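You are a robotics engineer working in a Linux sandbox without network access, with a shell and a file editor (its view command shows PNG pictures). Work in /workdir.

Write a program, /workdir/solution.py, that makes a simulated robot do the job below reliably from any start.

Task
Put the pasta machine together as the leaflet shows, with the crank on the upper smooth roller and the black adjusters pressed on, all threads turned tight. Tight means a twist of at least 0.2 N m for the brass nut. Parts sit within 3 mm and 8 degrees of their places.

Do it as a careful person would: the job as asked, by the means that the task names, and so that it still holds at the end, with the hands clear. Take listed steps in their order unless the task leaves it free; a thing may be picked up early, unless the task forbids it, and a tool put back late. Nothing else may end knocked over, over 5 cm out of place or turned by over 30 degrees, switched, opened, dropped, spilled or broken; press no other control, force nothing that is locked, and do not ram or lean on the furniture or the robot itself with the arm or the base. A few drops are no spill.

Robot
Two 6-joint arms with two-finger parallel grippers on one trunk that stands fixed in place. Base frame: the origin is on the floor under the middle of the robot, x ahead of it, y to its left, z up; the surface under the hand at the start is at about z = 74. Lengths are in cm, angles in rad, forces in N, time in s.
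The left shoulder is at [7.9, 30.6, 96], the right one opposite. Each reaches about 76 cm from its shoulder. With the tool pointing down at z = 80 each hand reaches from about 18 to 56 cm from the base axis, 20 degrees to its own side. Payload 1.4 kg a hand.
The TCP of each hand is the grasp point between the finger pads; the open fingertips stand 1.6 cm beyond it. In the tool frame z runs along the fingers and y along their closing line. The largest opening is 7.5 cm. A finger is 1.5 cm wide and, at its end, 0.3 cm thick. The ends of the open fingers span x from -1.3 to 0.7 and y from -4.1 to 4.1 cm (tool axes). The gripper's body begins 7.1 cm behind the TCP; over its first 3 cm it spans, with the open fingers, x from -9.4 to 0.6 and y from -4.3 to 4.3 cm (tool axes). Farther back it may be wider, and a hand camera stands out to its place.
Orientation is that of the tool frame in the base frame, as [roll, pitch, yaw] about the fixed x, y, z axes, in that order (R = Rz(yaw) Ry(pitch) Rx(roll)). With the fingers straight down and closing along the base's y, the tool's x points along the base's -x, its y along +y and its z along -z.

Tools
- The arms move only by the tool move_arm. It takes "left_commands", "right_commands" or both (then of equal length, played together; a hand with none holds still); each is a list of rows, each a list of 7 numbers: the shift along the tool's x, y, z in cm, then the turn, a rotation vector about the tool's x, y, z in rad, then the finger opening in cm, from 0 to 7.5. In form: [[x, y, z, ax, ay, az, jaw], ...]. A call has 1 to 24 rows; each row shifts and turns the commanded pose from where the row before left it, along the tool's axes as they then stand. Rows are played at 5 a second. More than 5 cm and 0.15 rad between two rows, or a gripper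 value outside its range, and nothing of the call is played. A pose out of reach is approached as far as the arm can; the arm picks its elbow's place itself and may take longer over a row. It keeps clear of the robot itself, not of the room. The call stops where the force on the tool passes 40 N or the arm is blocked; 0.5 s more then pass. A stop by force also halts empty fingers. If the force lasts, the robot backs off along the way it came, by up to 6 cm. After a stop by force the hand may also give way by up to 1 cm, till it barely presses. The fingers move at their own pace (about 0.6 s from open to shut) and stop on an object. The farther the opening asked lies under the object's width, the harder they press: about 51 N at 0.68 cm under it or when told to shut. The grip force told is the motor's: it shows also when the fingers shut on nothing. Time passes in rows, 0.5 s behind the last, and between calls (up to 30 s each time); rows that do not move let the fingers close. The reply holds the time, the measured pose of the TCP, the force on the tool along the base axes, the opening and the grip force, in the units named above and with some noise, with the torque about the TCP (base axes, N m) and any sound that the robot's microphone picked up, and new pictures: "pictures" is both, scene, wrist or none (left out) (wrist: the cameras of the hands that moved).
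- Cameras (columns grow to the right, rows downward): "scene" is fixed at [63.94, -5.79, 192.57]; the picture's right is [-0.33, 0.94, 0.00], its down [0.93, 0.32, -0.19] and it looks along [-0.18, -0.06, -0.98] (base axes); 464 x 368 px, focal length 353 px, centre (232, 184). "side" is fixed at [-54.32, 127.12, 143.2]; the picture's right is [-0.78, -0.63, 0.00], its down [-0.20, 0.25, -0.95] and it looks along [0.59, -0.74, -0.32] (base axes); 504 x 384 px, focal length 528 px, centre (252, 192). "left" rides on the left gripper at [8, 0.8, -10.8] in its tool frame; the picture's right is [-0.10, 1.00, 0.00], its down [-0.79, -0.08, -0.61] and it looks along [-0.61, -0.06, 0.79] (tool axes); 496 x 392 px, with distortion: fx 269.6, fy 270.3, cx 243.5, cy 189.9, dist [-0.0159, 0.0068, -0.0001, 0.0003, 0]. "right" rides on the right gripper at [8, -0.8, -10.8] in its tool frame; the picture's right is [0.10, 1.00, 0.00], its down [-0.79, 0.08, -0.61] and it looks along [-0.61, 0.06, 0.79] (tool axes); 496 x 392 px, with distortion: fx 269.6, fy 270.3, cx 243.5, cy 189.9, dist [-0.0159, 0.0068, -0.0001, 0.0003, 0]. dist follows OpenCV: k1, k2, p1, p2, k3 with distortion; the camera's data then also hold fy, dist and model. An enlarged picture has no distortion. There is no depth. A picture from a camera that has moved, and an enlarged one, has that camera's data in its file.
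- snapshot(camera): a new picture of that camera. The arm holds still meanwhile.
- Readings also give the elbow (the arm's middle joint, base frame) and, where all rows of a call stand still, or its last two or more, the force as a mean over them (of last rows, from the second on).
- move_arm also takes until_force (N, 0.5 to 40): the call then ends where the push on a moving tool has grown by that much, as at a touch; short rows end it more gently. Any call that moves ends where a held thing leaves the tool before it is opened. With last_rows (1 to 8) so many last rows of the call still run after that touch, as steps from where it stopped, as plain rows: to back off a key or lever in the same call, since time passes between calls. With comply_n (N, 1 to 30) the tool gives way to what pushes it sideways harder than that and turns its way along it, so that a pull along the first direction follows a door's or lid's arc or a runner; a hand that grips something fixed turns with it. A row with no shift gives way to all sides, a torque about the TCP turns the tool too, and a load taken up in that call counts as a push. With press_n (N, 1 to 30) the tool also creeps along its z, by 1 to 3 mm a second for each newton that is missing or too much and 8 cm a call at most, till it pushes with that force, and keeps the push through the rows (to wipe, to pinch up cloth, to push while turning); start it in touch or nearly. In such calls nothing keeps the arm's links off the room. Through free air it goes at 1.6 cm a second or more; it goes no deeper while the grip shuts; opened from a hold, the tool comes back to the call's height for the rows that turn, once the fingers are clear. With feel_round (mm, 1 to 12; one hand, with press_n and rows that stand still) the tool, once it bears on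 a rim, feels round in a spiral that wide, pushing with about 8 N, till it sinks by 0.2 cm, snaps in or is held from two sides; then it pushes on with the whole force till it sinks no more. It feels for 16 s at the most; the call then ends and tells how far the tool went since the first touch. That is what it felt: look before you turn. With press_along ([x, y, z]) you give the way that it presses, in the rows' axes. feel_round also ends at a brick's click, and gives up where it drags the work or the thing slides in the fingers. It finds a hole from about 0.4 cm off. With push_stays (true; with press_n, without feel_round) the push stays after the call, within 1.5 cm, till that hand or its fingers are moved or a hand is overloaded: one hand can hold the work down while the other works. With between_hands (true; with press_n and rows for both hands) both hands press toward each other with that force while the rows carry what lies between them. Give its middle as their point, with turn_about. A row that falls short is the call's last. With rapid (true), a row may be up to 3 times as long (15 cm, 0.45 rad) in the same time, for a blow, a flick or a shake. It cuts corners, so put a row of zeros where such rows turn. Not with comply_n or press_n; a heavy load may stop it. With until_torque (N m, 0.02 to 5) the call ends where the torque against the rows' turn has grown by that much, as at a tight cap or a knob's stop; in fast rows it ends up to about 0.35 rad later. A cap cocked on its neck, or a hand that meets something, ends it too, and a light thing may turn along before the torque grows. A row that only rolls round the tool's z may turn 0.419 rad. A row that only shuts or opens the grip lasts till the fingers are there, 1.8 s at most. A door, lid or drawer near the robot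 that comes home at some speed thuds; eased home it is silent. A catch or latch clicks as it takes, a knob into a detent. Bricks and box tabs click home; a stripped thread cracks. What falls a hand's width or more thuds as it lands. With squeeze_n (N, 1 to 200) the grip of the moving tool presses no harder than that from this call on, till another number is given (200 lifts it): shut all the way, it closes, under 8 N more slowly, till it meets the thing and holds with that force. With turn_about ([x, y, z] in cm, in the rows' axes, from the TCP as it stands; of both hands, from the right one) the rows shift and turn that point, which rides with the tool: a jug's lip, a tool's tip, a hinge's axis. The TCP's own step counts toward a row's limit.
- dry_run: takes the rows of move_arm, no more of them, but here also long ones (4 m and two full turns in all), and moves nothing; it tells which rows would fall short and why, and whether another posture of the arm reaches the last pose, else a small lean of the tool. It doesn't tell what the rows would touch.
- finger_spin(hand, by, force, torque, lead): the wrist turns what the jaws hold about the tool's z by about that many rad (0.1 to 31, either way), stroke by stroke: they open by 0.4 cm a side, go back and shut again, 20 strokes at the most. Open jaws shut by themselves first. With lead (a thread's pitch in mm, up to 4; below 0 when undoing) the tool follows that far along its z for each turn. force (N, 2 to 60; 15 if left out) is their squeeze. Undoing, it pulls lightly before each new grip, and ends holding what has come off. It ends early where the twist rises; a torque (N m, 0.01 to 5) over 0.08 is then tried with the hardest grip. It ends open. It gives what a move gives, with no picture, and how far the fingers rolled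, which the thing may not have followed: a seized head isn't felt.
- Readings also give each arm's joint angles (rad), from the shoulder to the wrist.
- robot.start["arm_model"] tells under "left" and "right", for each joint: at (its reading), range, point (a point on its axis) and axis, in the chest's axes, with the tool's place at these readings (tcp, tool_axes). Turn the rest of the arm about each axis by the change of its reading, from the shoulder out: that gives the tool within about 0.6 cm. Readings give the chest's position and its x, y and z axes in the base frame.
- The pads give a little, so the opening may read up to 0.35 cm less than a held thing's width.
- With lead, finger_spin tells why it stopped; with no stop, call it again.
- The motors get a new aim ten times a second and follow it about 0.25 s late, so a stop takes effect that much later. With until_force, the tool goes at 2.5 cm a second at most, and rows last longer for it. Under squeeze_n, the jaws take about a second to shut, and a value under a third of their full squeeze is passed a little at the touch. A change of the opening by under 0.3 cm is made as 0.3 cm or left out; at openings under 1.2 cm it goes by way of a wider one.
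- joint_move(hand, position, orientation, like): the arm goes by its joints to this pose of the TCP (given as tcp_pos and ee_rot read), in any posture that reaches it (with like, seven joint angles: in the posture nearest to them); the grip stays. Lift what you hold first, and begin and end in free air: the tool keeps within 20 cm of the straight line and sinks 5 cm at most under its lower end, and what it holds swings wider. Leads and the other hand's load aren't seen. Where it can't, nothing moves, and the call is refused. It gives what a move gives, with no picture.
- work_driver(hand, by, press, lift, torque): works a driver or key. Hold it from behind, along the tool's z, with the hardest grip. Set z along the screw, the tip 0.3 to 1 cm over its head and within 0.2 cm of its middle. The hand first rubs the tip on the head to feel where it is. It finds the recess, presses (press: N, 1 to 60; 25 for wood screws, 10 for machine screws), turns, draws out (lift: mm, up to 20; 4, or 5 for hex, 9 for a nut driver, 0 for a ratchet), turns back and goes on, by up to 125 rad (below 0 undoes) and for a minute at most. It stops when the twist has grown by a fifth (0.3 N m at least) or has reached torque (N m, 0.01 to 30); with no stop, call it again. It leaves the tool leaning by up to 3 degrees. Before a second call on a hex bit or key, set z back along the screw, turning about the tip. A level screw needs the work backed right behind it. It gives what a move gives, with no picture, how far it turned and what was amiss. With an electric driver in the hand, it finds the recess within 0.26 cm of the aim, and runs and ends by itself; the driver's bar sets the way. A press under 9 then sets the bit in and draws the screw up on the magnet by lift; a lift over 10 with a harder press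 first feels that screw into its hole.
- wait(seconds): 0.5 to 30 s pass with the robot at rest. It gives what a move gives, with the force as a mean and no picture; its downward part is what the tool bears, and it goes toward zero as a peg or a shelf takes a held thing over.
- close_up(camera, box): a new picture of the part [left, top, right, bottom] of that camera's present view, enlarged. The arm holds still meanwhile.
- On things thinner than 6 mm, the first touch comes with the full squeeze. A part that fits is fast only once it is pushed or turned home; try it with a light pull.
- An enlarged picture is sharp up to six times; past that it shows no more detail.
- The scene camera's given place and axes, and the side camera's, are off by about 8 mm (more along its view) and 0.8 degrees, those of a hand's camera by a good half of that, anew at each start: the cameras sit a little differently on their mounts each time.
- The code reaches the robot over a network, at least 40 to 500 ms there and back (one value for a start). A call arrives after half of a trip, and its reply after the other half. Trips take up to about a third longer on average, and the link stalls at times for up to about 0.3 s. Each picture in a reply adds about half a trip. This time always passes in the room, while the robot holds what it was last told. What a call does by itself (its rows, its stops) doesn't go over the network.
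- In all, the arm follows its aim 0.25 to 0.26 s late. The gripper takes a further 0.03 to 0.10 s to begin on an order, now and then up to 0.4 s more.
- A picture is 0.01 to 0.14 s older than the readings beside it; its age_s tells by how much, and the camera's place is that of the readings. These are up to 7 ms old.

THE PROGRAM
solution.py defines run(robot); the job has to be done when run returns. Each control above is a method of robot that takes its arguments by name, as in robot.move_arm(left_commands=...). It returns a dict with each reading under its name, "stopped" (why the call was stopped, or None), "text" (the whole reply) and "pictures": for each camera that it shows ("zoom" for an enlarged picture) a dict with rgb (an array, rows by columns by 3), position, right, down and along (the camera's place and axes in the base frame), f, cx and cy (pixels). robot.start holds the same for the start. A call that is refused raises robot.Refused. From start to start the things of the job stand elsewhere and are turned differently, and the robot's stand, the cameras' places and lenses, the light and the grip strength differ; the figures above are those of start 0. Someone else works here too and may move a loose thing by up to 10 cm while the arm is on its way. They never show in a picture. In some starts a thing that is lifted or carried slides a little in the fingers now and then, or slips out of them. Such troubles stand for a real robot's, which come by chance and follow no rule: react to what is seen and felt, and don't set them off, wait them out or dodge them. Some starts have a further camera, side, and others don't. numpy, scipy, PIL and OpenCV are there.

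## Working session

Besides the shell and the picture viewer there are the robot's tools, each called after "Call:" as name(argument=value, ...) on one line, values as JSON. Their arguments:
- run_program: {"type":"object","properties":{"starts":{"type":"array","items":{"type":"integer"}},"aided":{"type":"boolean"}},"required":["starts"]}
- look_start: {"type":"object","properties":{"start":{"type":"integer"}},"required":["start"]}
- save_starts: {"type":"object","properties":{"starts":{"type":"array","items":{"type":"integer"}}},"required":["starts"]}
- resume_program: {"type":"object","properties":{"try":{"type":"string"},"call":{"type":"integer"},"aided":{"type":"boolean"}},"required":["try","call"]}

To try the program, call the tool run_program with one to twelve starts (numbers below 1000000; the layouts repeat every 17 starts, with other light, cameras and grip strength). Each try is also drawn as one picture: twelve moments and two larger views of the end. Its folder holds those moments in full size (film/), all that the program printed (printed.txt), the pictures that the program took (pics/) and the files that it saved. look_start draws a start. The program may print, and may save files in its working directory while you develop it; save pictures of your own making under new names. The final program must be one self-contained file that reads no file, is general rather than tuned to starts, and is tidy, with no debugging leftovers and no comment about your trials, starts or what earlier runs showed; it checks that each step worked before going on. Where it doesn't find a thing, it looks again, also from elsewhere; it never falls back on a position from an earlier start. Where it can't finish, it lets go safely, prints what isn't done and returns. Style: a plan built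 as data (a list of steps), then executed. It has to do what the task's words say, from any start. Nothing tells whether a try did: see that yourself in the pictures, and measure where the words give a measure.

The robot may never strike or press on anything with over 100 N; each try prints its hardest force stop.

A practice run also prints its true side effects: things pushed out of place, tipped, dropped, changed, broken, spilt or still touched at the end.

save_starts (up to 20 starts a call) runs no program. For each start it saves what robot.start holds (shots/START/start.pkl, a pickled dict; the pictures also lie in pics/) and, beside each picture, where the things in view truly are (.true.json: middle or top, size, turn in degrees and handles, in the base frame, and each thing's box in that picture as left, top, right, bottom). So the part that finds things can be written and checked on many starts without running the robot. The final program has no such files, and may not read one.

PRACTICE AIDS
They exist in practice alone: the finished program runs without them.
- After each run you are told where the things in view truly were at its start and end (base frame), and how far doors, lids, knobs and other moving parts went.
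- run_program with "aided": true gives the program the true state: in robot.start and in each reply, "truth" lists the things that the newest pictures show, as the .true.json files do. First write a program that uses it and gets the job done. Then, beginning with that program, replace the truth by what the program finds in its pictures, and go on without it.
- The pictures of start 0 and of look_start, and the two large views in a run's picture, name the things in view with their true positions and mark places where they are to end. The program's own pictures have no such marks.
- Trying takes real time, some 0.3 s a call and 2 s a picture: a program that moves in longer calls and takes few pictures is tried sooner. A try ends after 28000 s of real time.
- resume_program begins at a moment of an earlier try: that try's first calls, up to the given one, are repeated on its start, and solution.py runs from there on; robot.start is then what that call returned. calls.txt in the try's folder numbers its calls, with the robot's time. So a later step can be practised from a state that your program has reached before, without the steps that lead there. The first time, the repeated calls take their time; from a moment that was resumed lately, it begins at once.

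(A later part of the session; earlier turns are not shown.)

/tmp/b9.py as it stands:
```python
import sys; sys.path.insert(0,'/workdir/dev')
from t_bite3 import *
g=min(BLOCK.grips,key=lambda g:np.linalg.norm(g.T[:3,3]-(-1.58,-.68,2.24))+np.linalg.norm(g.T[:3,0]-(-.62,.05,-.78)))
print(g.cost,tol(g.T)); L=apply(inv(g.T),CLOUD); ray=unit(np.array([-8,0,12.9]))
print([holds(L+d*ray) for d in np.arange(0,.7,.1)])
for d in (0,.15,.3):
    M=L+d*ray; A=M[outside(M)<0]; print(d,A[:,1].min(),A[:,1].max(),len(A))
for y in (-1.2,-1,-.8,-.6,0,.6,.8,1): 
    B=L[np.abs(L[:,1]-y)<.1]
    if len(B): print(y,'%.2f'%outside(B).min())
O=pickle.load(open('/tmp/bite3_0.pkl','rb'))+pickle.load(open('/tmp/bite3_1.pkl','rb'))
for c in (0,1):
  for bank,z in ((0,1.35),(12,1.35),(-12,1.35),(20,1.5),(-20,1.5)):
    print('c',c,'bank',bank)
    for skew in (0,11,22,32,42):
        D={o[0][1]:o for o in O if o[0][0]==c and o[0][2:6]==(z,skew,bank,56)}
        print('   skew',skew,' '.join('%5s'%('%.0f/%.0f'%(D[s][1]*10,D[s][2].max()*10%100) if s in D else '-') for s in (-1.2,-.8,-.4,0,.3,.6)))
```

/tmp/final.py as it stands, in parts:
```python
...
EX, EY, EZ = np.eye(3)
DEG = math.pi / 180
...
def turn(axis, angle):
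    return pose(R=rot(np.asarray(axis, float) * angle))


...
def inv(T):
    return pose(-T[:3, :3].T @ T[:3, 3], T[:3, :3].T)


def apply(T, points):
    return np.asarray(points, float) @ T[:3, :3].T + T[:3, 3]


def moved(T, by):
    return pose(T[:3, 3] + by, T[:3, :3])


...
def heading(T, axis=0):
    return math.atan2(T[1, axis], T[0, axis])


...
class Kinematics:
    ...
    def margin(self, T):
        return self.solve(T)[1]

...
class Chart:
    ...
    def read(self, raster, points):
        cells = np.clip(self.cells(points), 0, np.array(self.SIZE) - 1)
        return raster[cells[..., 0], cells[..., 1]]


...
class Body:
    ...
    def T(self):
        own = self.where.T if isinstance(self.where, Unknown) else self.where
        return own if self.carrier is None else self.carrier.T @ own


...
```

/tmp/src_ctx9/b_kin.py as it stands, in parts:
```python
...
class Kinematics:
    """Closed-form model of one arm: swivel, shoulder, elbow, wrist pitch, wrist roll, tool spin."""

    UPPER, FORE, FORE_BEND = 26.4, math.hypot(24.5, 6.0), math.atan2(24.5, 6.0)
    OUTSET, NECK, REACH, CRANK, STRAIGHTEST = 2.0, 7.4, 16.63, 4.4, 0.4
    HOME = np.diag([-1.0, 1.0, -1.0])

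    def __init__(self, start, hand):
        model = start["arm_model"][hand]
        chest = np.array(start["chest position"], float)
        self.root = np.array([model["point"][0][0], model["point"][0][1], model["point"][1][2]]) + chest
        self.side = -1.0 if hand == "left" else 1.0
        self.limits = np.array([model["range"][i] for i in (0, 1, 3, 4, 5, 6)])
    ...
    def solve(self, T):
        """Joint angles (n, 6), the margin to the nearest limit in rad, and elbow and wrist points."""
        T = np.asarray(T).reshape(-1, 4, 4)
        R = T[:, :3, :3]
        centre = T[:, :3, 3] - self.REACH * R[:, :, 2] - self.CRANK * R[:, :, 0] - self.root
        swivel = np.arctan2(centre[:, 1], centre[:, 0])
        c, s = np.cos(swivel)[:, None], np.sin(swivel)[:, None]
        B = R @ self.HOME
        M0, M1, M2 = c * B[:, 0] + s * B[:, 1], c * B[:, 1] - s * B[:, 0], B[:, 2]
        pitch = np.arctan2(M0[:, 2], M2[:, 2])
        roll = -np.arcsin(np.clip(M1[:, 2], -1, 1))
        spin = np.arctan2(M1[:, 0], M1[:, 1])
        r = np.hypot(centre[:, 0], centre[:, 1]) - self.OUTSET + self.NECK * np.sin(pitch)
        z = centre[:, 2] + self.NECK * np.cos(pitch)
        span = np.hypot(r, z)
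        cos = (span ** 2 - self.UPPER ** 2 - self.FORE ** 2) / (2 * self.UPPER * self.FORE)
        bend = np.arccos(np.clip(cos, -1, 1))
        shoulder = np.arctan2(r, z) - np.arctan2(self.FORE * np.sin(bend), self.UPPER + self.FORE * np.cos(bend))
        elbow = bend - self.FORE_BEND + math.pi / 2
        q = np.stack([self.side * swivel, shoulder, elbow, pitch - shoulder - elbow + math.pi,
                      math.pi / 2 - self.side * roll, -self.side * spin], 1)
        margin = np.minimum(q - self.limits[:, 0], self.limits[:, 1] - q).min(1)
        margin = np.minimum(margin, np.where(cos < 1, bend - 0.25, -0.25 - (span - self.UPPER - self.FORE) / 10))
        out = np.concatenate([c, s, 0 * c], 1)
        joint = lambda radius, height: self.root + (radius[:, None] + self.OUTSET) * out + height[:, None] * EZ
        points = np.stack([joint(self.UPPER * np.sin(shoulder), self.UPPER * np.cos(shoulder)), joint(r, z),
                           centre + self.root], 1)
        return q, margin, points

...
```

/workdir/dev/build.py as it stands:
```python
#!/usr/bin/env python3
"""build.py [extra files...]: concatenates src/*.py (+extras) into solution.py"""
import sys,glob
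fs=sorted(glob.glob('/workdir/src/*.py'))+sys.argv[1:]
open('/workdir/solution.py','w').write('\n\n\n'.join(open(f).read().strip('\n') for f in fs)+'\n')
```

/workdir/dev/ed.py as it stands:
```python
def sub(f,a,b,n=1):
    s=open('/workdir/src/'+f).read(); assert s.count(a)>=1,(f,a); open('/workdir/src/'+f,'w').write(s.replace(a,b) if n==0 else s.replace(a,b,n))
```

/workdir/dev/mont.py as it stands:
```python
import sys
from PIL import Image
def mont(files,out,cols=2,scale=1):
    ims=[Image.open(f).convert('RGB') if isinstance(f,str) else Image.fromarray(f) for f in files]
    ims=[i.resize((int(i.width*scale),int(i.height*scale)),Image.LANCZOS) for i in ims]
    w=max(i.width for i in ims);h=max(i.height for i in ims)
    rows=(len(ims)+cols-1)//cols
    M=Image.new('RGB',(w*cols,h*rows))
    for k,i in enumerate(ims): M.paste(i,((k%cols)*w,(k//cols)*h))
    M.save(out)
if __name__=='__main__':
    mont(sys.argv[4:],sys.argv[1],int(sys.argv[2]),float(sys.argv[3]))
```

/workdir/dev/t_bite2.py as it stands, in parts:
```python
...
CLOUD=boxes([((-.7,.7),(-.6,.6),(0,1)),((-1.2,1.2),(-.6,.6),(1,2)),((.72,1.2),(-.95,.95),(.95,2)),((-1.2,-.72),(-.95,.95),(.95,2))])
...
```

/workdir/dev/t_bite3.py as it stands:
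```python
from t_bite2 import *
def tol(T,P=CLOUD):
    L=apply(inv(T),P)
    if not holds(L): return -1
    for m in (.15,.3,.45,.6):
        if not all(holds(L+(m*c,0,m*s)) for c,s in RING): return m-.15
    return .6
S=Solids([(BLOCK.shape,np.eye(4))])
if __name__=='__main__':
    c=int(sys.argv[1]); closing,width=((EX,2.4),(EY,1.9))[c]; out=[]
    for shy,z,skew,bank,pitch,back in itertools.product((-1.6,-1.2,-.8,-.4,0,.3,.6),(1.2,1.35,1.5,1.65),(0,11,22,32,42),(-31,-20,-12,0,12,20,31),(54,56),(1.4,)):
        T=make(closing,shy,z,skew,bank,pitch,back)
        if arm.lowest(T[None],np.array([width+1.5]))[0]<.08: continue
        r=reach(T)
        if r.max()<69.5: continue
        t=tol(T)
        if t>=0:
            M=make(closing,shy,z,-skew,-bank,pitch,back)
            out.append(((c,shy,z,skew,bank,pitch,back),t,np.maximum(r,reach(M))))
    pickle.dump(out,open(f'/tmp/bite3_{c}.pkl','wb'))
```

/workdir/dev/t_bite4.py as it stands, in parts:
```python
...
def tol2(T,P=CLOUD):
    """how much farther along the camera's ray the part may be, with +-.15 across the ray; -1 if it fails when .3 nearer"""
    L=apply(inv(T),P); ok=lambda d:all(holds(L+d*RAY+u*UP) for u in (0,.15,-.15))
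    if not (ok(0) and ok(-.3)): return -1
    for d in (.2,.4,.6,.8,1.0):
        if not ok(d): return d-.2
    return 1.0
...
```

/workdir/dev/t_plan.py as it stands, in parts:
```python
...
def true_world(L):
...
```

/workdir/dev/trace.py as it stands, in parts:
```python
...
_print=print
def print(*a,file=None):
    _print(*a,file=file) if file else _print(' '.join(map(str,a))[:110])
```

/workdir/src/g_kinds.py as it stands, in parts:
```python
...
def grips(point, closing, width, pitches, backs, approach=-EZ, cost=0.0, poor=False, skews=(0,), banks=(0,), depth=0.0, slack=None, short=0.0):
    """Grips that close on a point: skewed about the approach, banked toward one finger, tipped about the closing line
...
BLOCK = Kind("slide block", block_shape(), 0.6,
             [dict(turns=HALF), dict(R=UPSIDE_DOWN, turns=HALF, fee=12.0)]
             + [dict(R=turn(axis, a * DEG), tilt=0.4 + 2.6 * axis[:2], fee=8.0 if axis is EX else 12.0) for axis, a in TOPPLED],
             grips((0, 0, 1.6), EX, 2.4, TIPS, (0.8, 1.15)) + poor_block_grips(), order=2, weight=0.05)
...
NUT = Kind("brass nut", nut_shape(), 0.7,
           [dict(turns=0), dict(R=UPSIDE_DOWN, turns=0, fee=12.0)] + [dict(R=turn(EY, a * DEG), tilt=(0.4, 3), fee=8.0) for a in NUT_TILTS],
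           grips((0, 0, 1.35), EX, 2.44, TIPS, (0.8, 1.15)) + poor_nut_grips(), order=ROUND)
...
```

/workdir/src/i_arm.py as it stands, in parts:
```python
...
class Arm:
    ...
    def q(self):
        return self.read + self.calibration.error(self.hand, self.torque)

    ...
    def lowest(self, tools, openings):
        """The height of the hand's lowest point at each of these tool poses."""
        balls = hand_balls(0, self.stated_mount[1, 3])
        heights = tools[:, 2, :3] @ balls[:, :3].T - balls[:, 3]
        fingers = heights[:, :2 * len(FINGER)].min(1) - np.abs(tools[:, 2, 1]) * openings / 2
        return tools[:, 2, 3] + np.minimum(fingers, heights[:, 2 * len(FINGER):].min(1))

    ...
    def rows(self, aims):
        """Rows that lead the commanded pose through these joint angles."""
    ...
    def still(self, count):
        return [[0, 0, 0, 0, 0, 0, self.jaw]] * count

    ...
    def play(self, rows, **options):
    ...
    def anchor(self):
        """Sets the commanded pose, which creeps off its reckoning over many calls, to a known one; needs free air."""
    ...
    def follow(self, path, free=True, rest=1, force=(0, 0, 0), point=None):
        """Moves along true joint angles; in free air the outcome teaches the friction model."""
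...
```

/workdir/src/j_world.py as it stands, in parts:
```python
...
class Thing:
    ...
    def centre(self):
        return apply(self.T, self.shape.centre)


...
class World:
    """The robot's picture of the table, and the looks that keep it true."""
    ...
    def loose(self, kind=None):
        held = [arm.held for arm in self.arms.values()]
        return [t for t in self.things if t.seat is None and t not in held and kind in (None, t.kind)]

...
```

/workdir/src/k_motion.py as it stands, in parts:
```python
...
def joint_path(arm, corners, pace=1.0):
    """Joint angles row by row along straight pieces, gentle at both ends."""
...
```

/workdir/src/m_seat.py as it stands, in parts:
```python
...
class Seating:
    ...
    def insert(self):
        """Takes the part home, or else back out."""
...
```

Call:
resume_program(try="059_start9", call=455, aided=true)

```text
start 9: the program ran to its end; ended at 947 s after 2 calls; force stops 1, the hardest at 40 N; side effects: pm block2 is still touched; picture: runs/060_start9/film.png
truly, at the start (base frame, cm): machine base middle [51.3, 11.0, 80.6], turned -91.0 degrees; smooth roller middle [39.2, 40.0, 76.6], turned -91.0 degrees; ribbed roller middle [45.7, 39.8, 76.6], turned -91.0 degrees; smooth roller middle [52.2, 39.7, 76.6], turned -91.0 degrees; ribbed roller middle [32.7, 40.1, 76.6], turned -91.0 degrees; slide block middle [72.0, 31.9, 75.0], turned -72.0 degrees; slide block middle [38.4, 17.1, 75.0], turned 123.0 degrees; side frame middle [64.9, -19.5, 79.9], turned -119.0 degrees; top bar middle [39.8, -24.9, 76.3], turned 100.0 degrees; slide block middle [33.7, 16.2, 75.0], turned 27.0 degrees; slide block middle [46.1, -9.4, 75.0], turned -63.0 degrees; side frame middle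 [61.5, -25.6, 79.9], turned -119.0 degrees; top bar middle [61.1, -10.1, 75.1], turned 92.0 degrees; gear guard middle [64.0, 2.9, 79.4], turned -165.0 degrees; crank handle middle [36.6, 2.4, 75.0], turned -110.0 degrees; brass nut middle [55.4, -39.5, 74.9], turned 56.0 degrees
truly, at the end (base frame, cm): machine base middle [51.3, 11.0, 80.6], turned -91.0 degrees; smooth roller middle [39.2, 40.0, 76.6], turned -91.0 degrees; ribbed roller middle [45.7, 39.8, 76.6], turned -91.0 degrees; smooth roller middle [52.2, 39.7, 76.6], turned -91.0 degrees; ribbed roller middle [32.7, 40.1, 76.6], turned -91.0 degrees; slide block middle [72.0, 31.9, 75.0], turned -72.0 degrees; slide block middle [60.6, 32.4, 75.0], turned 116.0 degrees; side frame middle [64.9, -19.5, 79.9], turned -119.0 degrees; top bar middle [39.8, -24.9, 76.3], turned 100.0 degrees; slide block middle [71.4, 58.6, 75.0], turned 121.0 degrees; slide block middle [46.1, -9.4, 75.0], turned -63.0 degrees; side frame middle [61.3, -25.5, 79.9], turned -119.0 degrees; top bar middle [61.1, -10.1, 75.1], turned 92.0 degrees; gear guard middle [64.0, 2.9, 79.4], turned -165.0 degrees; crank handle middle [36.6, 2.4, 75.0], turned -110.0 degrees; brass nut middle [55.4, -39.5, 74.9], turned 56.0 degrees
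time: 945.2
left_tcp_pos: [70.34, 58.62, 77.6]
left_ee_rot: [-3.101, 0.974, -2.554]
left_wrist_force: [4.5, 1.
```

```bash
cd /workdir; ls runs/060_start9; cat runs/060_start9/printed.txt | cut -c1-300; python3 dev/mont.py /tmp/m.jpg 2 1.3 runs/060_start9/probe_scene.png runs/060_start9/probe_left.png
```

```text
calls.txt
film
film.png
log.txt
pics
printed.txt
probe_left.png
probe_scene.png
rec.pkl
solution.py
time: 945.2
left_tcp_pos: [70.34, 58.62, 77.6]
left_ee_rot: [-3.101, 0.974, -2.554]
left_wrist_force: [4.5, 1.
```

View /tmp/m.jpg

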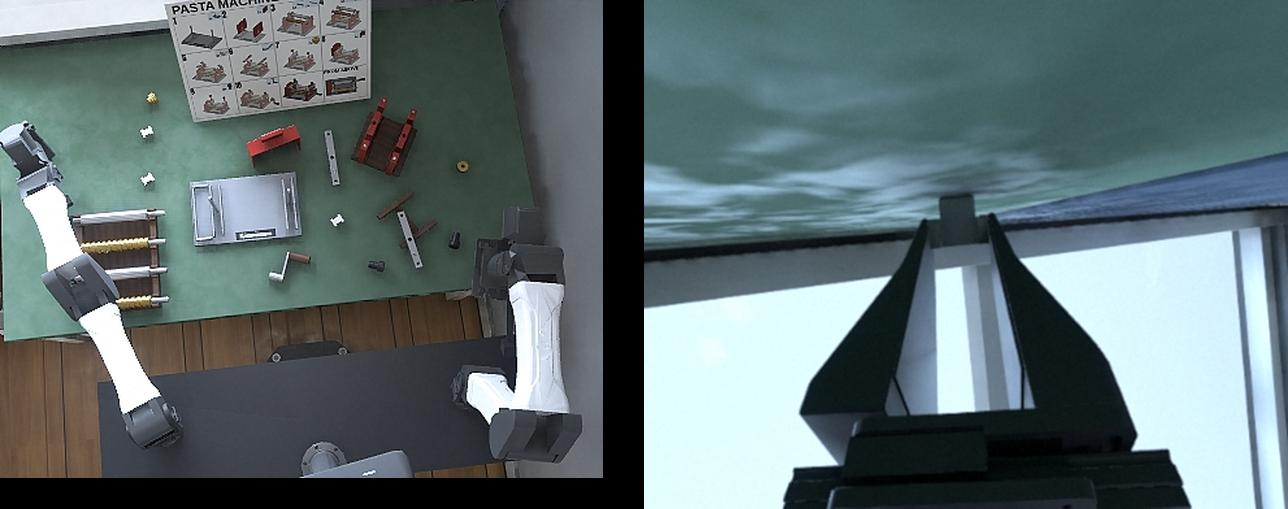

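```bash
cd /workdir; python3 dev/build.py dev/trace.py; cd dev; (for dx in 0 0.7 1.1; do DX=$dx python3 t_plan.py 13; done & for dx in 0 0.7 1.1; do DX=$dx python3 t_plan.py 14; done; wait) 2>&1 | cut -c1-700
```

```text
14 crR22~ berth[39.0, 2.0] | R33 R50 L22 L11 roL30p~ roL11 L11 R33 R42 blR56~ blL11 blL60p~ blR22 R33 R11 nuR42~ nuL0 nuR50~ nuR0 guL56~ guL11 adR29~ adL0 adR44~ adR0 R22 45s
14 crR11~ berth[39.0, 2.0] | R33 R50 L22 L11 roL30p~ roL11 L11 R33 R42 blR56~ blL11 blL60p~ blL22 R33 R11 nuR42~ nuL0 nuR50~ nuR0 guL56~ guL11 adR29~ adL0 adR44~ adR0 R22 49s
14 crR11~ berth[39.0, 2.0] | R33 R50 L22 L11 roL30p~ roL11 L11 R33 R33 blR56~ blL11 FAIL(no hand can get at the slide block [[78, 29]]) R33 R11 nuR42~ nuL0 nuR50~ nuR0 guL56~ guL11 adR29~ adL0 adR44~ adR0 R22 37s
13 crL0~ adR1~ berth[39.0, 0.0] | R42 R50 L22 L11 L15 L11 blL50p~ blL11 blR50p~ blR11 blL56p~ blL11 blR58p~ blR11 R22 R22 nuR33~ nuL0 R0 guL50~ guL11 adR31~ adL0 adR45~ adR0 crL33p~ crR22 138s
13 crL0~ adR1~ berth[39.0, 0.0] | R42 R50 L22 L11 L15 L11 blL50p~ blL11 blR52p~ blR11 blL56p~ blL11 blR60p~ blR11 R22 R22 nuR33~ nuL0 R0 guL56~ guL11 adR31~ adL0 adR45~ adR0 crL33p~ crR22 110s
13 crL0~ adR1~ berth[39.0, 0.0] | R42 R50 L22 L11 L15 L11 blL50p~ blL11 blR52p~ blR11 blL56p~ blL11 blR60p~ blR11 R22 R22 nuR33~ nuL0 R0 guL56~ guL11 adR30~ adL0 adR45~ adR0 crL33p~ crR22 90s
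```

```bash
cd /workdir/dev; cat > t_far.py <<'E'
from t_plan import *
for L in (13,14,16):
    w=true_world(L)
    for t in w.loose():
        if t.kind not in (BLOCK,NUT): continue
        arm=min(w.arms.values(),key=lambda a:np.linalg.norm(a.kin.root-t.centre)); d=(t.centre-arm.kin.root)*(1,1,0); r=np.linalg.norm(d)
        if r<68: continue
        print(L,t.kind.name,t.centre.round(1),'r %.2f'%r,'rel heading %.0f'%((heading(t.T)-math.atan2(d[1],d[0]))/DEG%180))
        rs=np.arange(68,75,.1); rows=[]
        for g in t.kind.grips:
            for tw in t.kind.twins[::max(1,len(t.kind.twins)//36)]:
                W=t.T@tw@g.T
                if W[2,2]>-.2 or arm.lowest(W[None],np.array([g.width+g.slack]))[0]<74.05: continue
                m=arm.kin.margin(np.array([moved(W,d/r*(x-r)) for x in rs]))
                if (m>.02).any(): rows.append((round(rs[m>.02].max(),1),round(g.cost,1),g.width,round(math.asin(W[2,1])/DEG),apply(inv(g.T),t.shape.centre).round(2).tolist(),round(arm.lowest(W[None],np.array([g.width+g.slack]))[0]-74,2)))
        best=99
        for row in sorted(rows,key=lambda r:(-r[0],r[1])):
            if row[1]<best: best=row[1]; print('   ',row)
E
python3 t_far.py; grep -hE "pick (left|right) slide|thing slide" ../runs/057_start{132,133,149,150}/log.txt | grep -E "\[ ?7[5-9]\.[0-9]+ " | cut -c1-140 | head -20
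```

```text
13 slide block [70.5  4.7 75. ] r 69.29 rel heading 127
    (np.float64(71.9), 12.5, 1.9, 12, [0.32, -0.08, 1.62], np.float64(0.32))
    (np.float64(71.6), 9.5, 1.9, 12, [0.46, -0.08, 1.41], np.float64(0.32))
    (np.float64(71.4), 7.5, 1.9, 12, [0.6, -0.08, 1.2], np.float64(0.32))
    (np.float64(71.1), 6.2, 2.4, 0, [0.69, 0.0, 1.27], np.float64(0.28))
    (np.float64(70.5), 5.2, 2.4, 0, [0.69, 0.0, 1.27], np.float64(0.28))
    (np.float64(69.4), 4.1, 2.4, 0, [0.69, 0.0, 1.27], np.float64(0.28))
13 slide block [73.2 -5.1 75. ] r 71.67 rel heading 129
    (np.float64(73.1), 13.7, 2.4, -26, [0.41, 0.24, 1.68], np.float64(0.14))
    (np.float64(72.9), 10.7, 2.4, -26, [0.55, 0.24, 1.47], np.float64(0.14))
    (np.float64(72.7), 8.7, 2.4, -26, [0.69, 0.24, 1.26], np.float64(0.14))
    (np.float64(72.2), 7.6, 2.4, -26, [0.69, 0.24, 1.26], np.float64(0.21))
    (np.float64(72.1), 7.2, 2.4, -20, [0.67, 0.17, 1.25], np.float64(0.17))
    (np.float64(72.0), 6.1, 2.4, -20, [0.67, 0.17, 1.25], np.float64(0.21))
    (np.float64(71.2), 5.0, 2.4, -20, [0.67, 0.17, 1.25], np.float64(0.26))
    (np.float64(69.7), 4.2, 2.4, -12, [0.6, 0.08, 1.2], np.float64(0.34))
    (np.float64(69.2), 4.1, 2.4, 0, [0.69, 0.0, 1.27], np.float64(0.28))
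14 slide block [77.4 28.9 75. ] r 71.42 rel heading 140
    (np.float64(72.5), 12.6, 1.9, 26, [0.41, -0.24, 1.68], np.float64(0.32))
    (np.float64(72.3), 9.6, 1.9, 26, [0.55, -0.24, 1.47], np.float64(0.32))
    (np.float64(72.1), 7.6, 1.9, 26, [0.69, -0.24, 1.26], np.float64(0.32))
    (np.float64(71.4), 7.5, 1.9, 12, [0.6, -0.08, 1.2], np.float64(0.32))
    (np.float64(71.2), 7.0, 1.9, 20, [0.53, -0.17, 1.46], np.float64(0.35))
    (np.float64(71.0), 5.0, 1.9, 20, [0.67, -0.17, 1.25], np.float64(0.35))
    (np.float64(69.5), 4.2, 1.9, 12, [0.6, -0.08, 1.2], np.float64(0.32))
16 brass nut [70.4 -4.  75. ] r 69.48 rel heading 158
    (np.float64(73.1), 13.6, 2.44, -26, [0.45, 0.26, 1.7], np.float64(0.2))
    (np.float64(72.9), 10.6, 2.44, -26, [0.59, 0.26, 1.49], np.float64(0.2))
    (np.float64(72.7), 8.6, 2.44, -26, [0.73, 0.26, 1.29], np.float64(0.2))
    (np.float64(72.3), 7.5, 2.44, -20, [0.57, 0.19, 1.48], np.float64(0.26))
    (np.float64(72.1), 5.5, 2.44, -20, [0.71, 0.19, 1.27], np.float64(0.26))
    (np.float64(71.5), 4.2, 2.44, -12, [0.64, 0.09, 1.23], np.float64(0.34))
    (np.float64(71.1), 3.0, 2.44, 0, [0.74, 0.0, 1.29], np.float64(0.28))
    (np.float64(69.5), 0.7, 2.44, 0, [0.31, 0.0, 1.41], np.float64(0.62))
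    (np.float64(69.3), 0.0, 2.44, 0, [0.31, 0.0, 1.06], np.float64(0.4))
c353 p103 t762 thing slide block score 0.83 [ 0.05  0.23 -0.29] turn 1.2 [78.14 28.91 74.74]
c459 p159 t850 thing slide block score 0.87 [ 0.23  0.13 -0.18] turn 0.2 [78.4  28.49 74.91]
```

```bash
cd /workdir; cat > /tmp/x.py <<'E'
def main(robot):
    world=World(robot); arm=world.arms['left']; _print(arm.kin.limits.round(2).tolist())
    q0=arm.q; q=np.array([0,0.85,0.9,0.1,1.57,0]); arm.follow(joint_path(arm,[q0,q])); arm.anchor(); arm.kin.least=arm.kin.limits[:,0]
    for e in (0.6,0.5,0.45,0.4,0.37,0.34,0.31,0.28,0.26,0.3,0.4,0.5):
        qq=q.copy(); qq[2]=e; qq[1]=q[1]+(0.9-e)/2; qq[3]=q[3]+(0.9-e)/2
        ok=arm.play(arm.rows([qq])+arm.still(3)); _print(e,ok,arm.read.round(3).tolist(),'reach' in arm.reply['text'],np.round(arm.reply['left_tcp_pos'],2).tolist(),arm.command[:3,3].round(2).tolist())
E
python3 dev/build.py dev/trace.py /tmp/x.py; cat dev/t_bite5.py; sed -n 1,40p dev/t_bite4.py; grep -n "def block_shape" -A14 src/d_parts.py
```

```text
from t_bite4 import *
def rod(r,z0,z1):
    A=np.arange(0,360,5)*DEG; P=[(r*math.cos(a),r*math.sin(a),z) for a in A for z in np.linspace(z0,z1,1+math.ceil((z1-z0)/.1))]
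    return np.array(P+[(s*math.cos(a),s*math.sin(a),z) for a in A[::2] for s in np.arange(.3,r,.12) for z in (z0,z1)])
NUTC=np.vstack([rod(1.22,.8,1.9),rod(.7,0,.8)])
def mk(point,closing,width,shy,skew,bank,down=-EZ,pitch=56): return grips(point,closing,width,(pitch,),(1.4,),down,0,True,(skew,),(bank,),short=shy)
SH=(-1.2,-.8,-.5,-.25,0,.3,.6)
def row(label,point,closing,width,skew,bank,P,rest=np.eye(4),down=-EZ,pitch=56,both=False):
    out=[]
    for s in SH:
        G=mk(point,closing,width,s,skew,bank,down,pitch); t=min(tol2(g.T,P) for g in G[:1+both]); W=rest@G[0].T
        out.append('%5s'%('%.0f/%.0f'%(t*10,max(reach(W).max(),reach(rest@mk(point,closing,width,s,-skew,-bank,down,pitch)[0].T).max())*10%100) if t>=0 else '-'))
    print(label,'sk %3d bk %2d low %.2f'%(skew,bank,arm.lowest(W[None],np.array([width+1.6]))[0]),' '.join(out),flush=True)
if __name__=='__main__':
    print(SH)
    if sys.argv[1]=='0':
        for closing,width,SK in ((EX,2.4,(-44,-33,-22,0,22,33)),(EY,1.9,(-44,-33,-11,0,11,33))):
            for z,bank in ((1.35,0),(1.35,12),(1.5,20),(1.7,31)):
                for sk in SK:
                    if bank or sk<=0: row('w%.1f'%width,(0,0,z),closing,width,sk,bank,CLOUD)
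    else:
        for z,bank in ((1.35,0),(1.35,12),(1.35,20),(1.5,20),(1.6,31),(1.7,31)): row('nut z%.2f'%z,(0,0,z),EX,2.44,0,bank,NUTC)
        for k,a in ((2,90),(3,62)):
            down=-rot(EY*a*DEG)[2]; R=NUT.rests[k].down; R=moved(R,-apply(R,NUT.shape.centre)*(1,1,0))
            print(a,apply(R,[(0,0,1.35),(0,0,.95)]))
            for sk in (0,15,30,45): row('lying%d across'%a,np.array((0,0,1.35))-.15*down,EY,2.44,sk,0,NUTC,R,down,54,True)
            for sk in (0,15,30,45): row('lying%d along '%a,np.array((0,0,1.1))-.15*down,np.cross(down,EY),1.9,sk,0,NUTC,R,down,54,True)
from t_bite2 import *
RAY=unit(np.array([-8,0,12.9])); UP=np.array([RAY[2],0,-RAY[0]])
def tol2(T,P=CLOUD):
    """how much farther along the camera's ray the part may be, with +-.15 across the ray; -1 if it fails when .3 nearer"""
    L=apply(inv(T),P); ok=lambda d:all(holds(L+d*RAY+u*UP) for u in (0,.15,-.15))
    if not (ok(0) and ok(-.3)): return -1
    for d in (.2,.4,.6,.8,1.0):
        if not ok(d): return d-.2
    return 1.0
if __name__=='__main__':
    c=int(sys.argv[1]); closing,width=((EX,2.4),(EY,1.9))[c]; out={}
    for shy,(z,bank),skew in itertools.product((-1.6,-1.2,-.8,-.4,0,.3,.6),((1.35,0),(1.35,12),(1.5,20),(1.65,31)),(-52,-42,-32,-22,-11,0,11,22,32,42,52)):
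        T=make(closing,shy,z,skew,bank,56,1.4); M=make(closing,shy,z,-skew,-bank,56,1.4)
        out[c,shy,z,skew,bank]=tol2(T),np.maximum(reach(T),reach(M)),arm.lowest(T[None],np.array([width+1.5]))[0]
    pickle.dump(out,open(f'/tmp/bite4_{c}.pkl','wb'))
42:def block_shape(long=1.2, inner=0.72, waist=0.6, wide=0.95, tall=2.0, under=1.0, foot=0.7, bevel=0.15):
43-    """Origin under the middle; x across the frame that it straddles."""
44-    half = [(long, -wide), (long, wide), (inner, wide), (inner, waist)]
45-    half += [(-x, y) for x, y in half[:1:-1]]
46-    outline = half + [(-x, -y) for x, y in half]
47-    s = Shape(0.08, rise=0.7).prism(2, outline, under, tall, (False, True), False).block((-long, long), (-waist, waist), (under, tall))
48-    s.stake((-foot, foot), (-waist, waist), (0, under), bevel)
49-    for x in ((-long, -inner), (inner, long)):
50-        s.stake(x, (-wide, wide), (under - bevel, tall), bevel)
51-    return s.tint(WHITE, (-0.8, 0, 0.8), (-0.3, 0.3), tall - s.rise).finish()
52-
53-
54-def with_pin(s):
55-    """Adds the top bar's pin for the adjuster."""
56-    return s.rod(2, (0, 3.5), 1.18, 2.17, 0.33, (False, True))
```

Call:
run_program(starts=[14], aided=true)

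```text
start 14: the program ran to its end; ended at 22 s after 14 calls; force stops 0; side effects: none; picture: runs/061_start14/film.png
truly, at the start (base frame, cm): machine base middle [55.4, 6.3, 80.6], turned -89.0 degrees; smooth roller middle [45.7, 34.1, 76.6], turned -74.0 degrees; ribbed roller middle [51.9, 35.9, 76.6], turned -74.0 degrees; smooth roller middle [68.4, 43.5, 75.3], turned -83.0 degrees; ribbed roller middle [39.5, 32.2, 76.6], turned -74.0 degrees; slide block middle [67.3, 0.7, 75.0], turned 104.0 degrees; slide block middle [38.5, -13.2, 75.0], turned 165.0 degrees; side frame middle [56.3, -24.2, 79.9], turned -69.0 degrees; top bar middle [38.4, -26.6, 76.1], turned -136.0 degrees; slide block middle [77.4, 28.9, 75.0], turned 139.0 degrees; slide block middle [34.2, -13.1, 75.0], turned -180.0 degrees; side frame middle [58.8, -30.7, 79.9], turned -69.0 degrees; top bar middle [39.2, -44.0, 75.1], turned -164.0 degrees; gear guard middle [70.5, 17.0, 79.4], turned -26.0 degrees; crank handle middle [42.4, -2.1, 75.0], turned -90.0 degrees; brass nut middle [71.1, -25.3, 74.9], turned -180.0 degrees
truly, at the end (base frame, cm): machine base middle [55.4, 6.3, 80.6], turned -89.0 degrees; smooth roller middle [45.7, 34.1, 76.6], turned -74.0 degrees; ribbed roller middle [51.9, 35.9, 76.6], turned -74.0 degrees; smooth roller middle [68.4, 43.5, 75.3], turned -83.0 degrees; ribbed roller middle [39.5, 32.2, 76.6], turned -74.0 degrees; slide block middle [67.3, 0.7, 75.0], turned 104.0 degrees; slide block middle [38.5, -13.2, 75.0], turned 165.0 degrees; side frame middle [56.3, -24.2, 79.9], turned -69.0 degrees; top bar middle [38.4, -26.6, 76.1], turned -136.0 degrees; slide block middle [77.4, 28.9, 75.0], turned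 139.0 degrees; slide block middle [34.2, -13.1, 75.0], turned -180.0 degrees; side frame middle [58.8, -30.7, 79.9], turned -69.0 degrees; top bar middle [39.2, -44.0, 75.1], turned -164.0 degrees; gear guard middle [70.5, 17.0, 79.4], turned -26.0 degrees; crank handle middle [42.4, -2.1, 75.0], turned -90.0 degrees; brass nut middle [71.1, -25.3, 74.9], turned -180.0 degrees
[[-2.58, 3.02], [-1.54, 2.06], [0.03, 3.05], [-1.54, 1.54], [0.03, 3.11], [-2.06, 2.06]]
0.6 True [0.0, 0.963, 0.602, 0.22, 1.573, -0.0] False [76.69, 30.04, 107.83] [76.77, 30.0, 104.7]
0.5 True [0.001, 1.01, 0.531, 0.265, 1.573, 0.0] False [77.01, 29.98, 106.91] [77.16, 30.0, 104.8]
0.45 True [0.0, 1.028, 0.501, 0.286, 1.573, 0.0] False [77.08, 30.02, 106.58] [77.31, 30.0, 104.83]
0.4 True [0.001, 1.055, 0.441, 0.311, 1.573, -0.0] False [77.29, 29.97, 106.91] [77.43, 30.0, 104.85]
0.37 True [0.001, 1.079, 0.391, 0.335, 1.573, 0.0] False [77.4, 30.0, 107.04] [77.49, 30.0, 104.86]
0.34 True [0.001, 1.08, 0.391, 0.335, 1.573, 0.0] False [77.4, 30.0, 107.02] [77.54, 30.0, 104.86]
0.31 True [0.001, 1.08, 0.391, 0.335, 1.573, 0.0] False [77.4, 30.0, 107.0] [77.57, 30.0, 104.85]
0.28 True [0.0, 1.105, 0.347, 0.36, 1.573, 0.0] False [77.49, 30.02, 106.74] [77.6, 30.0, 104.84]
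0.26 True [0.0, 1.105, 0.347, 0.36, 1.573, 0.0] False [77.5, 30.02, 106.74] [77.61, 30.0, 104.84]
0.3 True [0.0, 1.1, 0.358, 0.354, 1.573, 0.0] False [77.48, 30.02, 106.75] [77.58, 30.0, 104.85]
0.4 True [0.0, 1.065, 0.462, 0.318, 1.573, 0.0] False [77.25, 30.02, 105.13] [77.43, 30.0, 104.85]
0.5 True [0.001, 1.041, 0.515, 0.295, 1.573, 0.0] False [77.07, 29.99, 104.85] [77.16, 30.0, 104.8]
```

```bash
cd /workdir/dev; python3 - <<'E'
from ed import sub
sub('b_kin.py','2.0, 7.4, 16.63, 4.4, 0.4','2.0, 7.4, 16.63, 4.4, 0.32')
sub('b_kin.py','np.where(cos < 1, bend - 0.25, -0.25 - (span','np.where(cos < 1, bend - 0.15, -0.15 - (span')
E
cd ..; python3 dev/build.py dev/trace.py; cd dev; sed -n 1,40p t_bite2.py | cut -c1-220; cat > /tmp/b8.py <<'E'
import sys; sys.path.insert(0,'/workdir/dev')
from t_bite5 import *
rs2=np.arange(70,75,.1); Y=np.arange(0,180,10)
c=int(sys.argv[1]); closing,width,depth=((EX,2.4,1.9),(EY,1.9,2.4))[c]
def prof(W):
    out=np.zeros(len(Y))
    for tw in BLOCK.twins:
        Ts=np.array([turn(EZ,y*DEG)@tw@W for y in Y]); f=np.flatnonzero(Ts[:,0,2]>.2)
        if not len(f): continue
        All=np.repeat(Ts[f][:,None],len(rs2),1); All[:,:,:3,3]+=np.stack([root[0]+rs2,root[1]+0*rs2,74+0*rs2],1)
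        out[f]=np.maximum(out[f],((arm.kin.margin(All.reshape(-1,4,4))>.02).reshape(len(f),-1)*rs2).max(1))
    return out
print(' '*34,' '.join('%2d'%(y//10) for y in Y))
for bank in (12,20,26):
  for skew in ((-32,-22,-11,0,11,22,32),(-55,-44,-33,-22,0,22,33,44))[c]:
    best=None
    for z in (1.4,1.55,1.7):
        for pitch in (61,60,59,58,57,56):
            slack=1.2-.3*(bank>20); G=grips((0,0,z),closing,width,(pitch,),(1.4,),-EZ,0,True,(skew,),(bank,),depth,slack,-.5); g=G[0]
            if arm.lowest(g.T[None],np.array([g.width+g.slack]))[0]>.12: break
        else: continue
        M=grips((0,0,z),closing,width,(pitch,),(1.4,),-EZ,0,True,(-skew,),(-bank,),depth,slack,-.5)
        low=[round(float(arm.lowest(x.T[None],np.array([g.width+g.slack]))[0]),2) for x in (G[0],M[0])]
        t=tol2(g.T,CLOUD); p=np.maximum(prof(G[0].T),prof(M[0].T)*(low[1]>.05))
        if t>=.6 and z!=1.7: print('b%2d s%3d z%.2f p%d t%.1f %5.2f %5.2f'%(bank,skew,z,pitch,t,*low),' '.join('%2d'%round(10*(x-70)) if x>71.9 else ' .' for x in p),flush=True)
E
(python3 /tmp/b8.py 0 > /tmp/o0 & python3 /tmp/b8.py 1 > /tmp/o1; wait); cat /tmp/o0 /tmp/o1
```

```text
from t_plan import *
w=true_world(13); arm=w.arms['right']; root=arm.kin.root
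def boxes(B,s=0.1):
    P=[]
    for b in B:
        g=[np.linspace(a,c,1+math.ceil((c-a)/s)) for a,c in b]
        Q=np.stack(np.meshgrid(*g),-1).reshape(-1,3); on=sum((Q[:,k]==b[k][0])|(Q[:,k]==b[k][1]) for k in range(3))>0
        P.append(Q[on])
    return np.vstack(P)
CLOUD=boxes([((-.7,.7),(-.6,.6),(0,1)),((-1.2,1.2),(-.6,.6),(1,2)),((.72,1.2),(-.95,.95),(.95,2)),((-1.2,-.72),(-.95,.95),(.95,2))])
def outside(L):
    return np.maximum.reduce([L[:,2]-1.6,L[:,0]-.65,(np.interp(L[:,2],FIN_Z,FIN_BACK)-L[:,0])*.75,(L[:,2]-1.6+L[:,0]-.65+.15)*.7])
COS=math.cos(22*DEG)
def holds(L):
    L=L.copy(); turned=0
    for step in range(22):
        o=outside(L); A,B=L[o<0],L[o<.16]
        if len(A)<5: return 0
        cs=[]
        for s in (1,-1):
            top=(s*A[:,1]).max(); C=A[s*A[:,1]>top-.035]; more=B[(s*B[:,1]).argmax()]; n=np.array([0,s,0.])
            slope=(s*more[1]-top)/.16
            if slope>.3:
                c=A[(s*A[:,1]).argmax()]; d=np.array([1.,0,0]) if c[0]-.65>c[2]-1.6 else np.array([0,0,1.]); n=unit(n-min(slope,1.5)*d)
            cs.append((C[::1+len(C)//25],n))
        (a,na),(b,nb)=cs; D=a[:,None]-b; span=D[...,1].max(); D/=np.linalg.norm(D,axis=2,keepdims=True)+1e-9
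        if span<1.0: return 0
        q=np.minimum(D@na,-D@nb); i,j=np.unravel_index(q.argmax(),q.shape)
        if q[i,j]>COS: return 1 if turned<25 else .6
        mid=(a[i]+b[j])/2; tq=np.cross(a[i]-mid,-na)+np.cross(b[j]-mid,-nb); f=-(na+nb)
        L=(L-mid)@rot(unit(tq+1e-9)*3*DEG).T+mid+.08*f*(1,0,1); turned+=3
    return 0
RING=[(math.cos(a),math.sin(a)) for a in np.arange(6)*math.pi/3]
def tol(T,P=CLOUD):
    L=apply(inv(T),P)
    if not holds(L): return -1
    for m in (.12,.24,.36,.48):
        if not all(holds(L+(m*c,0,m*s)) for c,s in RING): return m-.12
    return .48
rs=np.arange(66,76,.15); yaws=np.arange(0,180,6)
                                    0  1  2  3  4  5  6  7  8  9 10 11 12 13 14 15 16 17
b12 s-32 z1.40 p56 t0.8  0.34  0.02  .  .  .  .  .  .  .  .  .  .  .  .  .  .  .  .  .  .
b12 s-32 z1.55 p57 t0.8  0.22 -0.10  .  .  .  .  .  .  . 21  .  .  .  .  .  .  .  .  .  .
b12 s-22 z1.40 p56 t1.0  0.34  0.02  .  .  .  .  .  .  .  .  .  .  .  .  .  .  .  .  .  .
b12 s-22 z1.55 p57 t1.0  0.22 -0.10  .  .  .  .  .  .  .  . 21  .  .  .  .  .  .  .  .  .
b12 s-11 z1.40 p56 t1.0  0.34  0.02  .  .  .  .  .  .  .  .  .  .  .  .  .  .  .  .  .  .
b12 s-11 z1.55 p57 t1.0  0.22 -0.10  .  .  .  .  .  .  .  .  . 21  .  .  .  .  .  .  .  .
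b12 s  0 z1.40 p56 t1.0  0.34  0.02  .  .  .  .  .  .  .  .  .  .  .  .  .  .  .  .  .  .
b12 s  0 z1.55 p57 t1.0  0.22 -0.10  .  .  .  .  .  .  .  .  .  . 21  .  .  .  .  .  .  .
b12 s 11 z1.40 p56 t1.0  0.34  0.02  .  .  .  .  .  .  .  .  .  .  .  .  .  .  .  .  .  .
b12 s 11 z1.55 p57 t1.0  0.22 -0.10  .  .  .  .  .  .  .  .  .  .  . 21 20  .  .  .  .  .
b12 s 22 z1.40 p56 t1.0  0.34  0.02  .  .  .  .  .  .  .  .  .  .  .  .  .  .  .  .  .  .
b12 s 22 z1.55 p57 t1.0  0.22 -0.10  .  .  .  .  .  .  .  .  .  .  .  . 20 20  .  .  .  .
b12 s 32 z1.40 p56 t0.8  0.34  0.02  .  .  .  .  .  .  .  .  .  .  .  .  .  .  .  .  .  .
b12 s 32 z1.55 p57 t0.8  0.22 -0.10  .  .  .  .  .  .  .  .  .  .  .  .  . 20 20  .  .  .
b20 s-32 z1.55 p57 t0.8  0.20 -0.21  .  .  .  .  .  .  . 25 26 22  .  .  .  .  .  .  .  .
b20 s-22 z1.55 p57 t1.0  0.22 -0.21  .  .  .  .  .  .  .  . 25 26 22  .  .  .  .  .  .  .
b20 s-11 z1.55 p57 t1.0  0.25 -0.21  .  .  .  .  .  .  .  .  . 24 26 23  .  .  .  .  .  .
b20 s  0 z1.40 p57 t1.0  0.16 -0.36  .  .  .  .  .  .  .  .  .  . 24 26 24  .  .  .  .  .
b20 s  0 z1.55 p57 t1.0  0.31 -0.21  .  .  .  .  .  .  .  .  .  . 24 26 24  .  .  .  .  .
b20 s 11 z1.55 p57 t1.0  0.25 -0.21  .  .  .  .  .  .  .  .  .  .  . 23 26 24  .  .  .  .
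b20 s 22 z1.55 p57 t1.0  0.22 -0.21  .  .  .  .  .  .  .  .  .  .  .  . 23 26 25  .  .  .
b20 s 32 z1.55 p57 t0.6  0.20 -0.21  .  .  .  .  .  .  .  .  .  .  .  .  . 23 26 25  .  .
b26 s-11 z1.55 p58 t1.0  0.13 -0.53  .  .  .  .  .  .  .  .  . 29 34 33 26  .  .  .  .  .
b26 s  0 z1.55 p58 t1.0  0.15 -0.53  .  .  .  .  .  .  .  .  .  . 28 33 33 27  .  .  .  .
b26 s 11 z1.55 p58 t1.0  0.13 -0.53  .  .  .  .  .  .  .  .  .  .  . 27 33 33 28  .  .  .
                                    0  1  2  3  4  5  6  7  8  9 10 11 12 13 14 15 16 17
b12 s-55 z1.40 p56 t0.8  0.34  0.02  .  .  .  .  .  .  .  .  .  .  .  .  .  .  .  .  .  .
b12 s-55 z1.55 p57 t0.8  0.22 -0.10  .  .  .  .  .  .  .  .  .  .  .  .  .  . 21  .  .  .
b12 s-44 z1.40 p56 t0.8  0.34  0.02  .  .  .  .  .  .  .  .  .  .  .  .  .  .  .  .  .  .
b12 s-44 z1.55 p57 t0.6  0.22 -0.10  .  .  .  .  .  .  .  .  .  .  .  .  .  .  . 21  .  .
b12 s-33 z1.40 p56 t1.0  0.34  0.02  .  .  .  .  .  .  .  .  .  .  .  .  .  .  .  .  .  .
b12 s-33 z1.55 p57 t1.0  0.22 -0.10  .  .  .  .  .  .  .  .  .  .  .  .  .  .  .  . 21  .
b12 s  0 z1.40 p56 t1.0  0.34  0.02  .  .  .  .  .  .  .  .  .  .  .  .  .  .  .  .  .  .
b12 s  0 z1.55 p57 t1.0  0.22 -0.10  . 21  .  .  .  .  .  .  .  .  .  .  .  .  .  .  .  .
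b12 s 33 z1.55 p57 t1.0  0.22 -0.10  .  .  .  . 20 20  .  .  .  .  .  .  .  .  .  .  .  .
b12 s 44 z1.40 p56 t0.8  0.34  0.02  .  .  .  .  .  .  .  .  .  .  .  .  .  .  .  .  .  .
b12 s 44 z1.55 p57 t0.8  0.22 -0.10  .  .  .  .  . 20 20  .  .  .  .  .  .  .  .  .  .  .
b20 s-55 z1.55 p57 t0.6  0.20 -0.21  .  .  .  .  .  .  .  .  .  .  .  .  . 20 26 26 20  .
b20 s-44 z1.55 p57 t0.8  0.20 -0.21  .  .  .  .  .  .  .  .  .  .  .  .  .  . 20 26 26 21
b20 s-33 z1.55 p57 t1.0  0.22 -0.21 22  .  .  .  .  .  .  .  .  .  .  .  .  .  .  . 25 26
b20 s  0 z1.40 p57 t1.0  0.17 -0.36  . 24 26 24  .  .  .  .  .  .  .  .  .  .  .  .  .  .
b20 s  0 z1.55 p57 t1.0  0.32 -0.21  . 24 26 24  .  .  .  .  .  .  .  .  .  .  .  .  .  .
b20 s 44 z1.55 p57 t0.6  0.20 -0.21  .  .  .  .  . 21 26 25  .  .  .  .  .  .  .  .  .  .
b26 s  0 z1.40 p57 t1.0  0.16 -0.44  . 25 31 31 25  .  .  .  .  .  .  .  .  .  .  .  .  .
```

```bash
cd /workdir/dev; sed -e 's/for bank in (12,20,26):/for bank in (20,26):/; s/for skew in .*\[c\]:/for skew in ((-32,-22,-16,16,22,32),(-44,-33,-22,-11,0,6,11,16,22,33,44))[c]:/; s/for z in (1.4,1.55,1.7):/for z in (1.5,1.6):/; s/if t>=.6 and z!=1.7/if 1/' /tmp/b8.py > /tmp/b9.py; (python3 /tmp/b9.py 0 > /tmp/o0 & python3 /tmp/b9.py 1 > /tmp/o1; wait); cat /tmp/o0 /tmp/o1 | grep -v "b20.*z1.60"
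```

```text
                                    0  1  2  3  4  5  6  7  8  9 10 11 12 13 14 15 16 17
b20 s-32 z1.50 p57 t0.8  0.15 -0.26  .  .  .  .  .  .  . 25 26 22  .  .  .  .  .  .  .  .
b20 s-22 z1.50 p57 t1.0  0.17 -0.26  .  .  .  .  .  .  .  . 25 26 22  .  .  .  .  .  .  .
b20 s-16 z1.50 p57 t1.0  0.18 -0.26  .  .  .  .  .  .  .  . 21 26 25  .  .  .  .  .  .  .
b20 s 16 z1.50 p57 t1.0  0.18 -0.26  .  .  .  .  .  .  .  .  .  .  . 20 25 26 21  .  .  .
b20 s 22 z1.50 p57 t1.0  0.17 -0.26  .  .  .  .  .  .  .  .  .  .  .  . 23 26 25  .  .  .
b20 s 32 z1.50 p57 t0.6  0.15 -0.26  .  .  .  .  .  .  .  .  .  .  .  .  . 23 26 25  .  .
b26 s-22 z1.60 p58 t1.0  0.13 -0.48  .  .  .  .  .  .  . 20 30 34 32 25  .  .  .  .  .  .
b26 s-16 z1.60 p58 t1.0  0.16 -0.48  .  .  .  .  .  .  .  . 25 32 34 30 20  .  .  .  .  .
b26 s 16 z1.60 p58 t1.0  0.16 -0.48  .  .  .  .  .  .  .  .  .  .  . 22 31 34 31 23  .  .
b26 s 22 z1.60 p58 t0.8  0.13 -0.48  .  .  .  .  .  .  .  .  .  .  .  . 26 33 34 28  .  .
                                    0  1  2  3  4  5  6  7  8  9 10 11 12 13 14 15 16 17
b20 s-44 z1.50 p57 t0.8  0.15 -0.26  .  .  .  .  .  .  .  .  .  .  .  .  .  . 20 25 26 21
b20 s-33 z1.50 p57 t1.0  0.17 -0.26 22  .  .  .  .  .  .  .  .  .  .  .  .  .  .  . 25 26
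b20 s-22 z1.50 p57 t-1.0  0.21 -0.26 26 22  .  .  .  .  .  .  .  .  .  .  .  .  .  .  . 25
b20 s-11 z1.50 p57 t0.0  0.27 -0.26 24 26 23  .  .  .  .  .  .  .  .  .  .  .  .  .  .  .
b20 s  0 z1.50 p57 t-1.0  0.27 -0.26  . 24 26 24  .  .  .  .  .  .  .  .  .  .  .  .  .  .
b20 s  6 z1.50 p57 t-1.0  0.27 -0.26  . 20 25 26 21  .  .  .  .  .  .  .  .  .  .  .  .  .
b20 s 11 z1.50 p57 t-1.0  0.27 -0.26  .  . 23 26 24  .  .  .  .  .  .  .  .  .  .  .  .  .
b20 s 16 z1.50 p57 t-1.0  0.24 -0.26  .  . 20 25 26 21  .  .  .  .  .  .  .  .  .  .  .  .
b20 s 22 z1.50 p57 t-1.0  0.21 -0.26  .  .  . 23 26 25  .  .  .  .  .  .  .  .  .  .  .  .
b20 s 33 z1.50 p57 t0.2  0.17 -0.26  .  .  .  . 22 26 25  .  .  .  .  .  .  .  .  .  .  .
b20 s 44 z1.50 p57 t-1.0  0.15 -0.26  .  .  .  .  . 21 26 25  .  .  .  .  .  .  .  .  .  .
b26 s-33 z1.60 p58 t-1.0  0.14 -0.48 32 24  .  .  .  .  .  .  .  .  .  .  .  .  . 21 30 34
b26 s-22 z1.60 p58 t-1.0  0.19 -0.48 34 32 25  .  .  .  .  .  .  .  .  .  .  .  .  . 20 30
b26 s-11 z1.50 p57 t-1.0  0.17 -0.34 26 31 31 24  .  .  .  .  .  .  .  .  .  .  .  .  .  .
b26 s-11 z1.60 p58 t-1.0  0.20 -0.48 29 34 33 26  .  .  .  .  .  .  .  .  .  .  .  .  .  .
b26 s  0 z1.50 p57 t-1.0  0.26 -0.34  . 26 31 31 25  .  .  .  .  .  .  .  .  .  .  .  .  .
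b26 s  0 z1.60 p58 t-1.0  0.20 -0.48  . 28 33 33 27  .  .  .  .  .  .  .  .  .  .  .  .  .
b26 s  6 z1.50 p57 t-1.0  0.21 -0.34  . 20 28 32 30 21  .  .  .  .  .  .  .  .  .  .  .  .
b26 s  6 z1.60 p58 t-1.0  0.20 -0.48  . 22 31 34 31 23  .  .  .  .  .  .  .  .  .  .  .  .
b26 s 11 z1.50 p57 t-1.0  0.17 -0.34  .  . 25 31 31 26  .  .  .  .  .  .  .  .  .  .  .  .
b26 s 11 z1.60 p58 t-1.0  0.20 -0.48  .  . 27 33 33 28  .  .  .  .  .  .  .  .  .  .  .  .
b26 s 16 z1.50 p57 t0.0  0.13 -0.34  .  . 20 28 32 30 21  .  .  .  .  .  .  .  .  .  .  .
b26 s 16 z1.60 p58 t-1.0  0.20 -0.48  .  . 22 31 34 31 23  .  .  .  .  .  .  .  .  .  .  .
b26 s 22 z1.60 p58 t-1.0  0.19 -0.48  .  .  . 26 33 34 28  .  .  .  .  .  .  .  .  .  .  .
b26 s 33 z1.60 p58 t-1.0  0.14 -0.48  .  .  .  . 26 32 34 29  .  .  .  .  .  .  .  .  .  .
```

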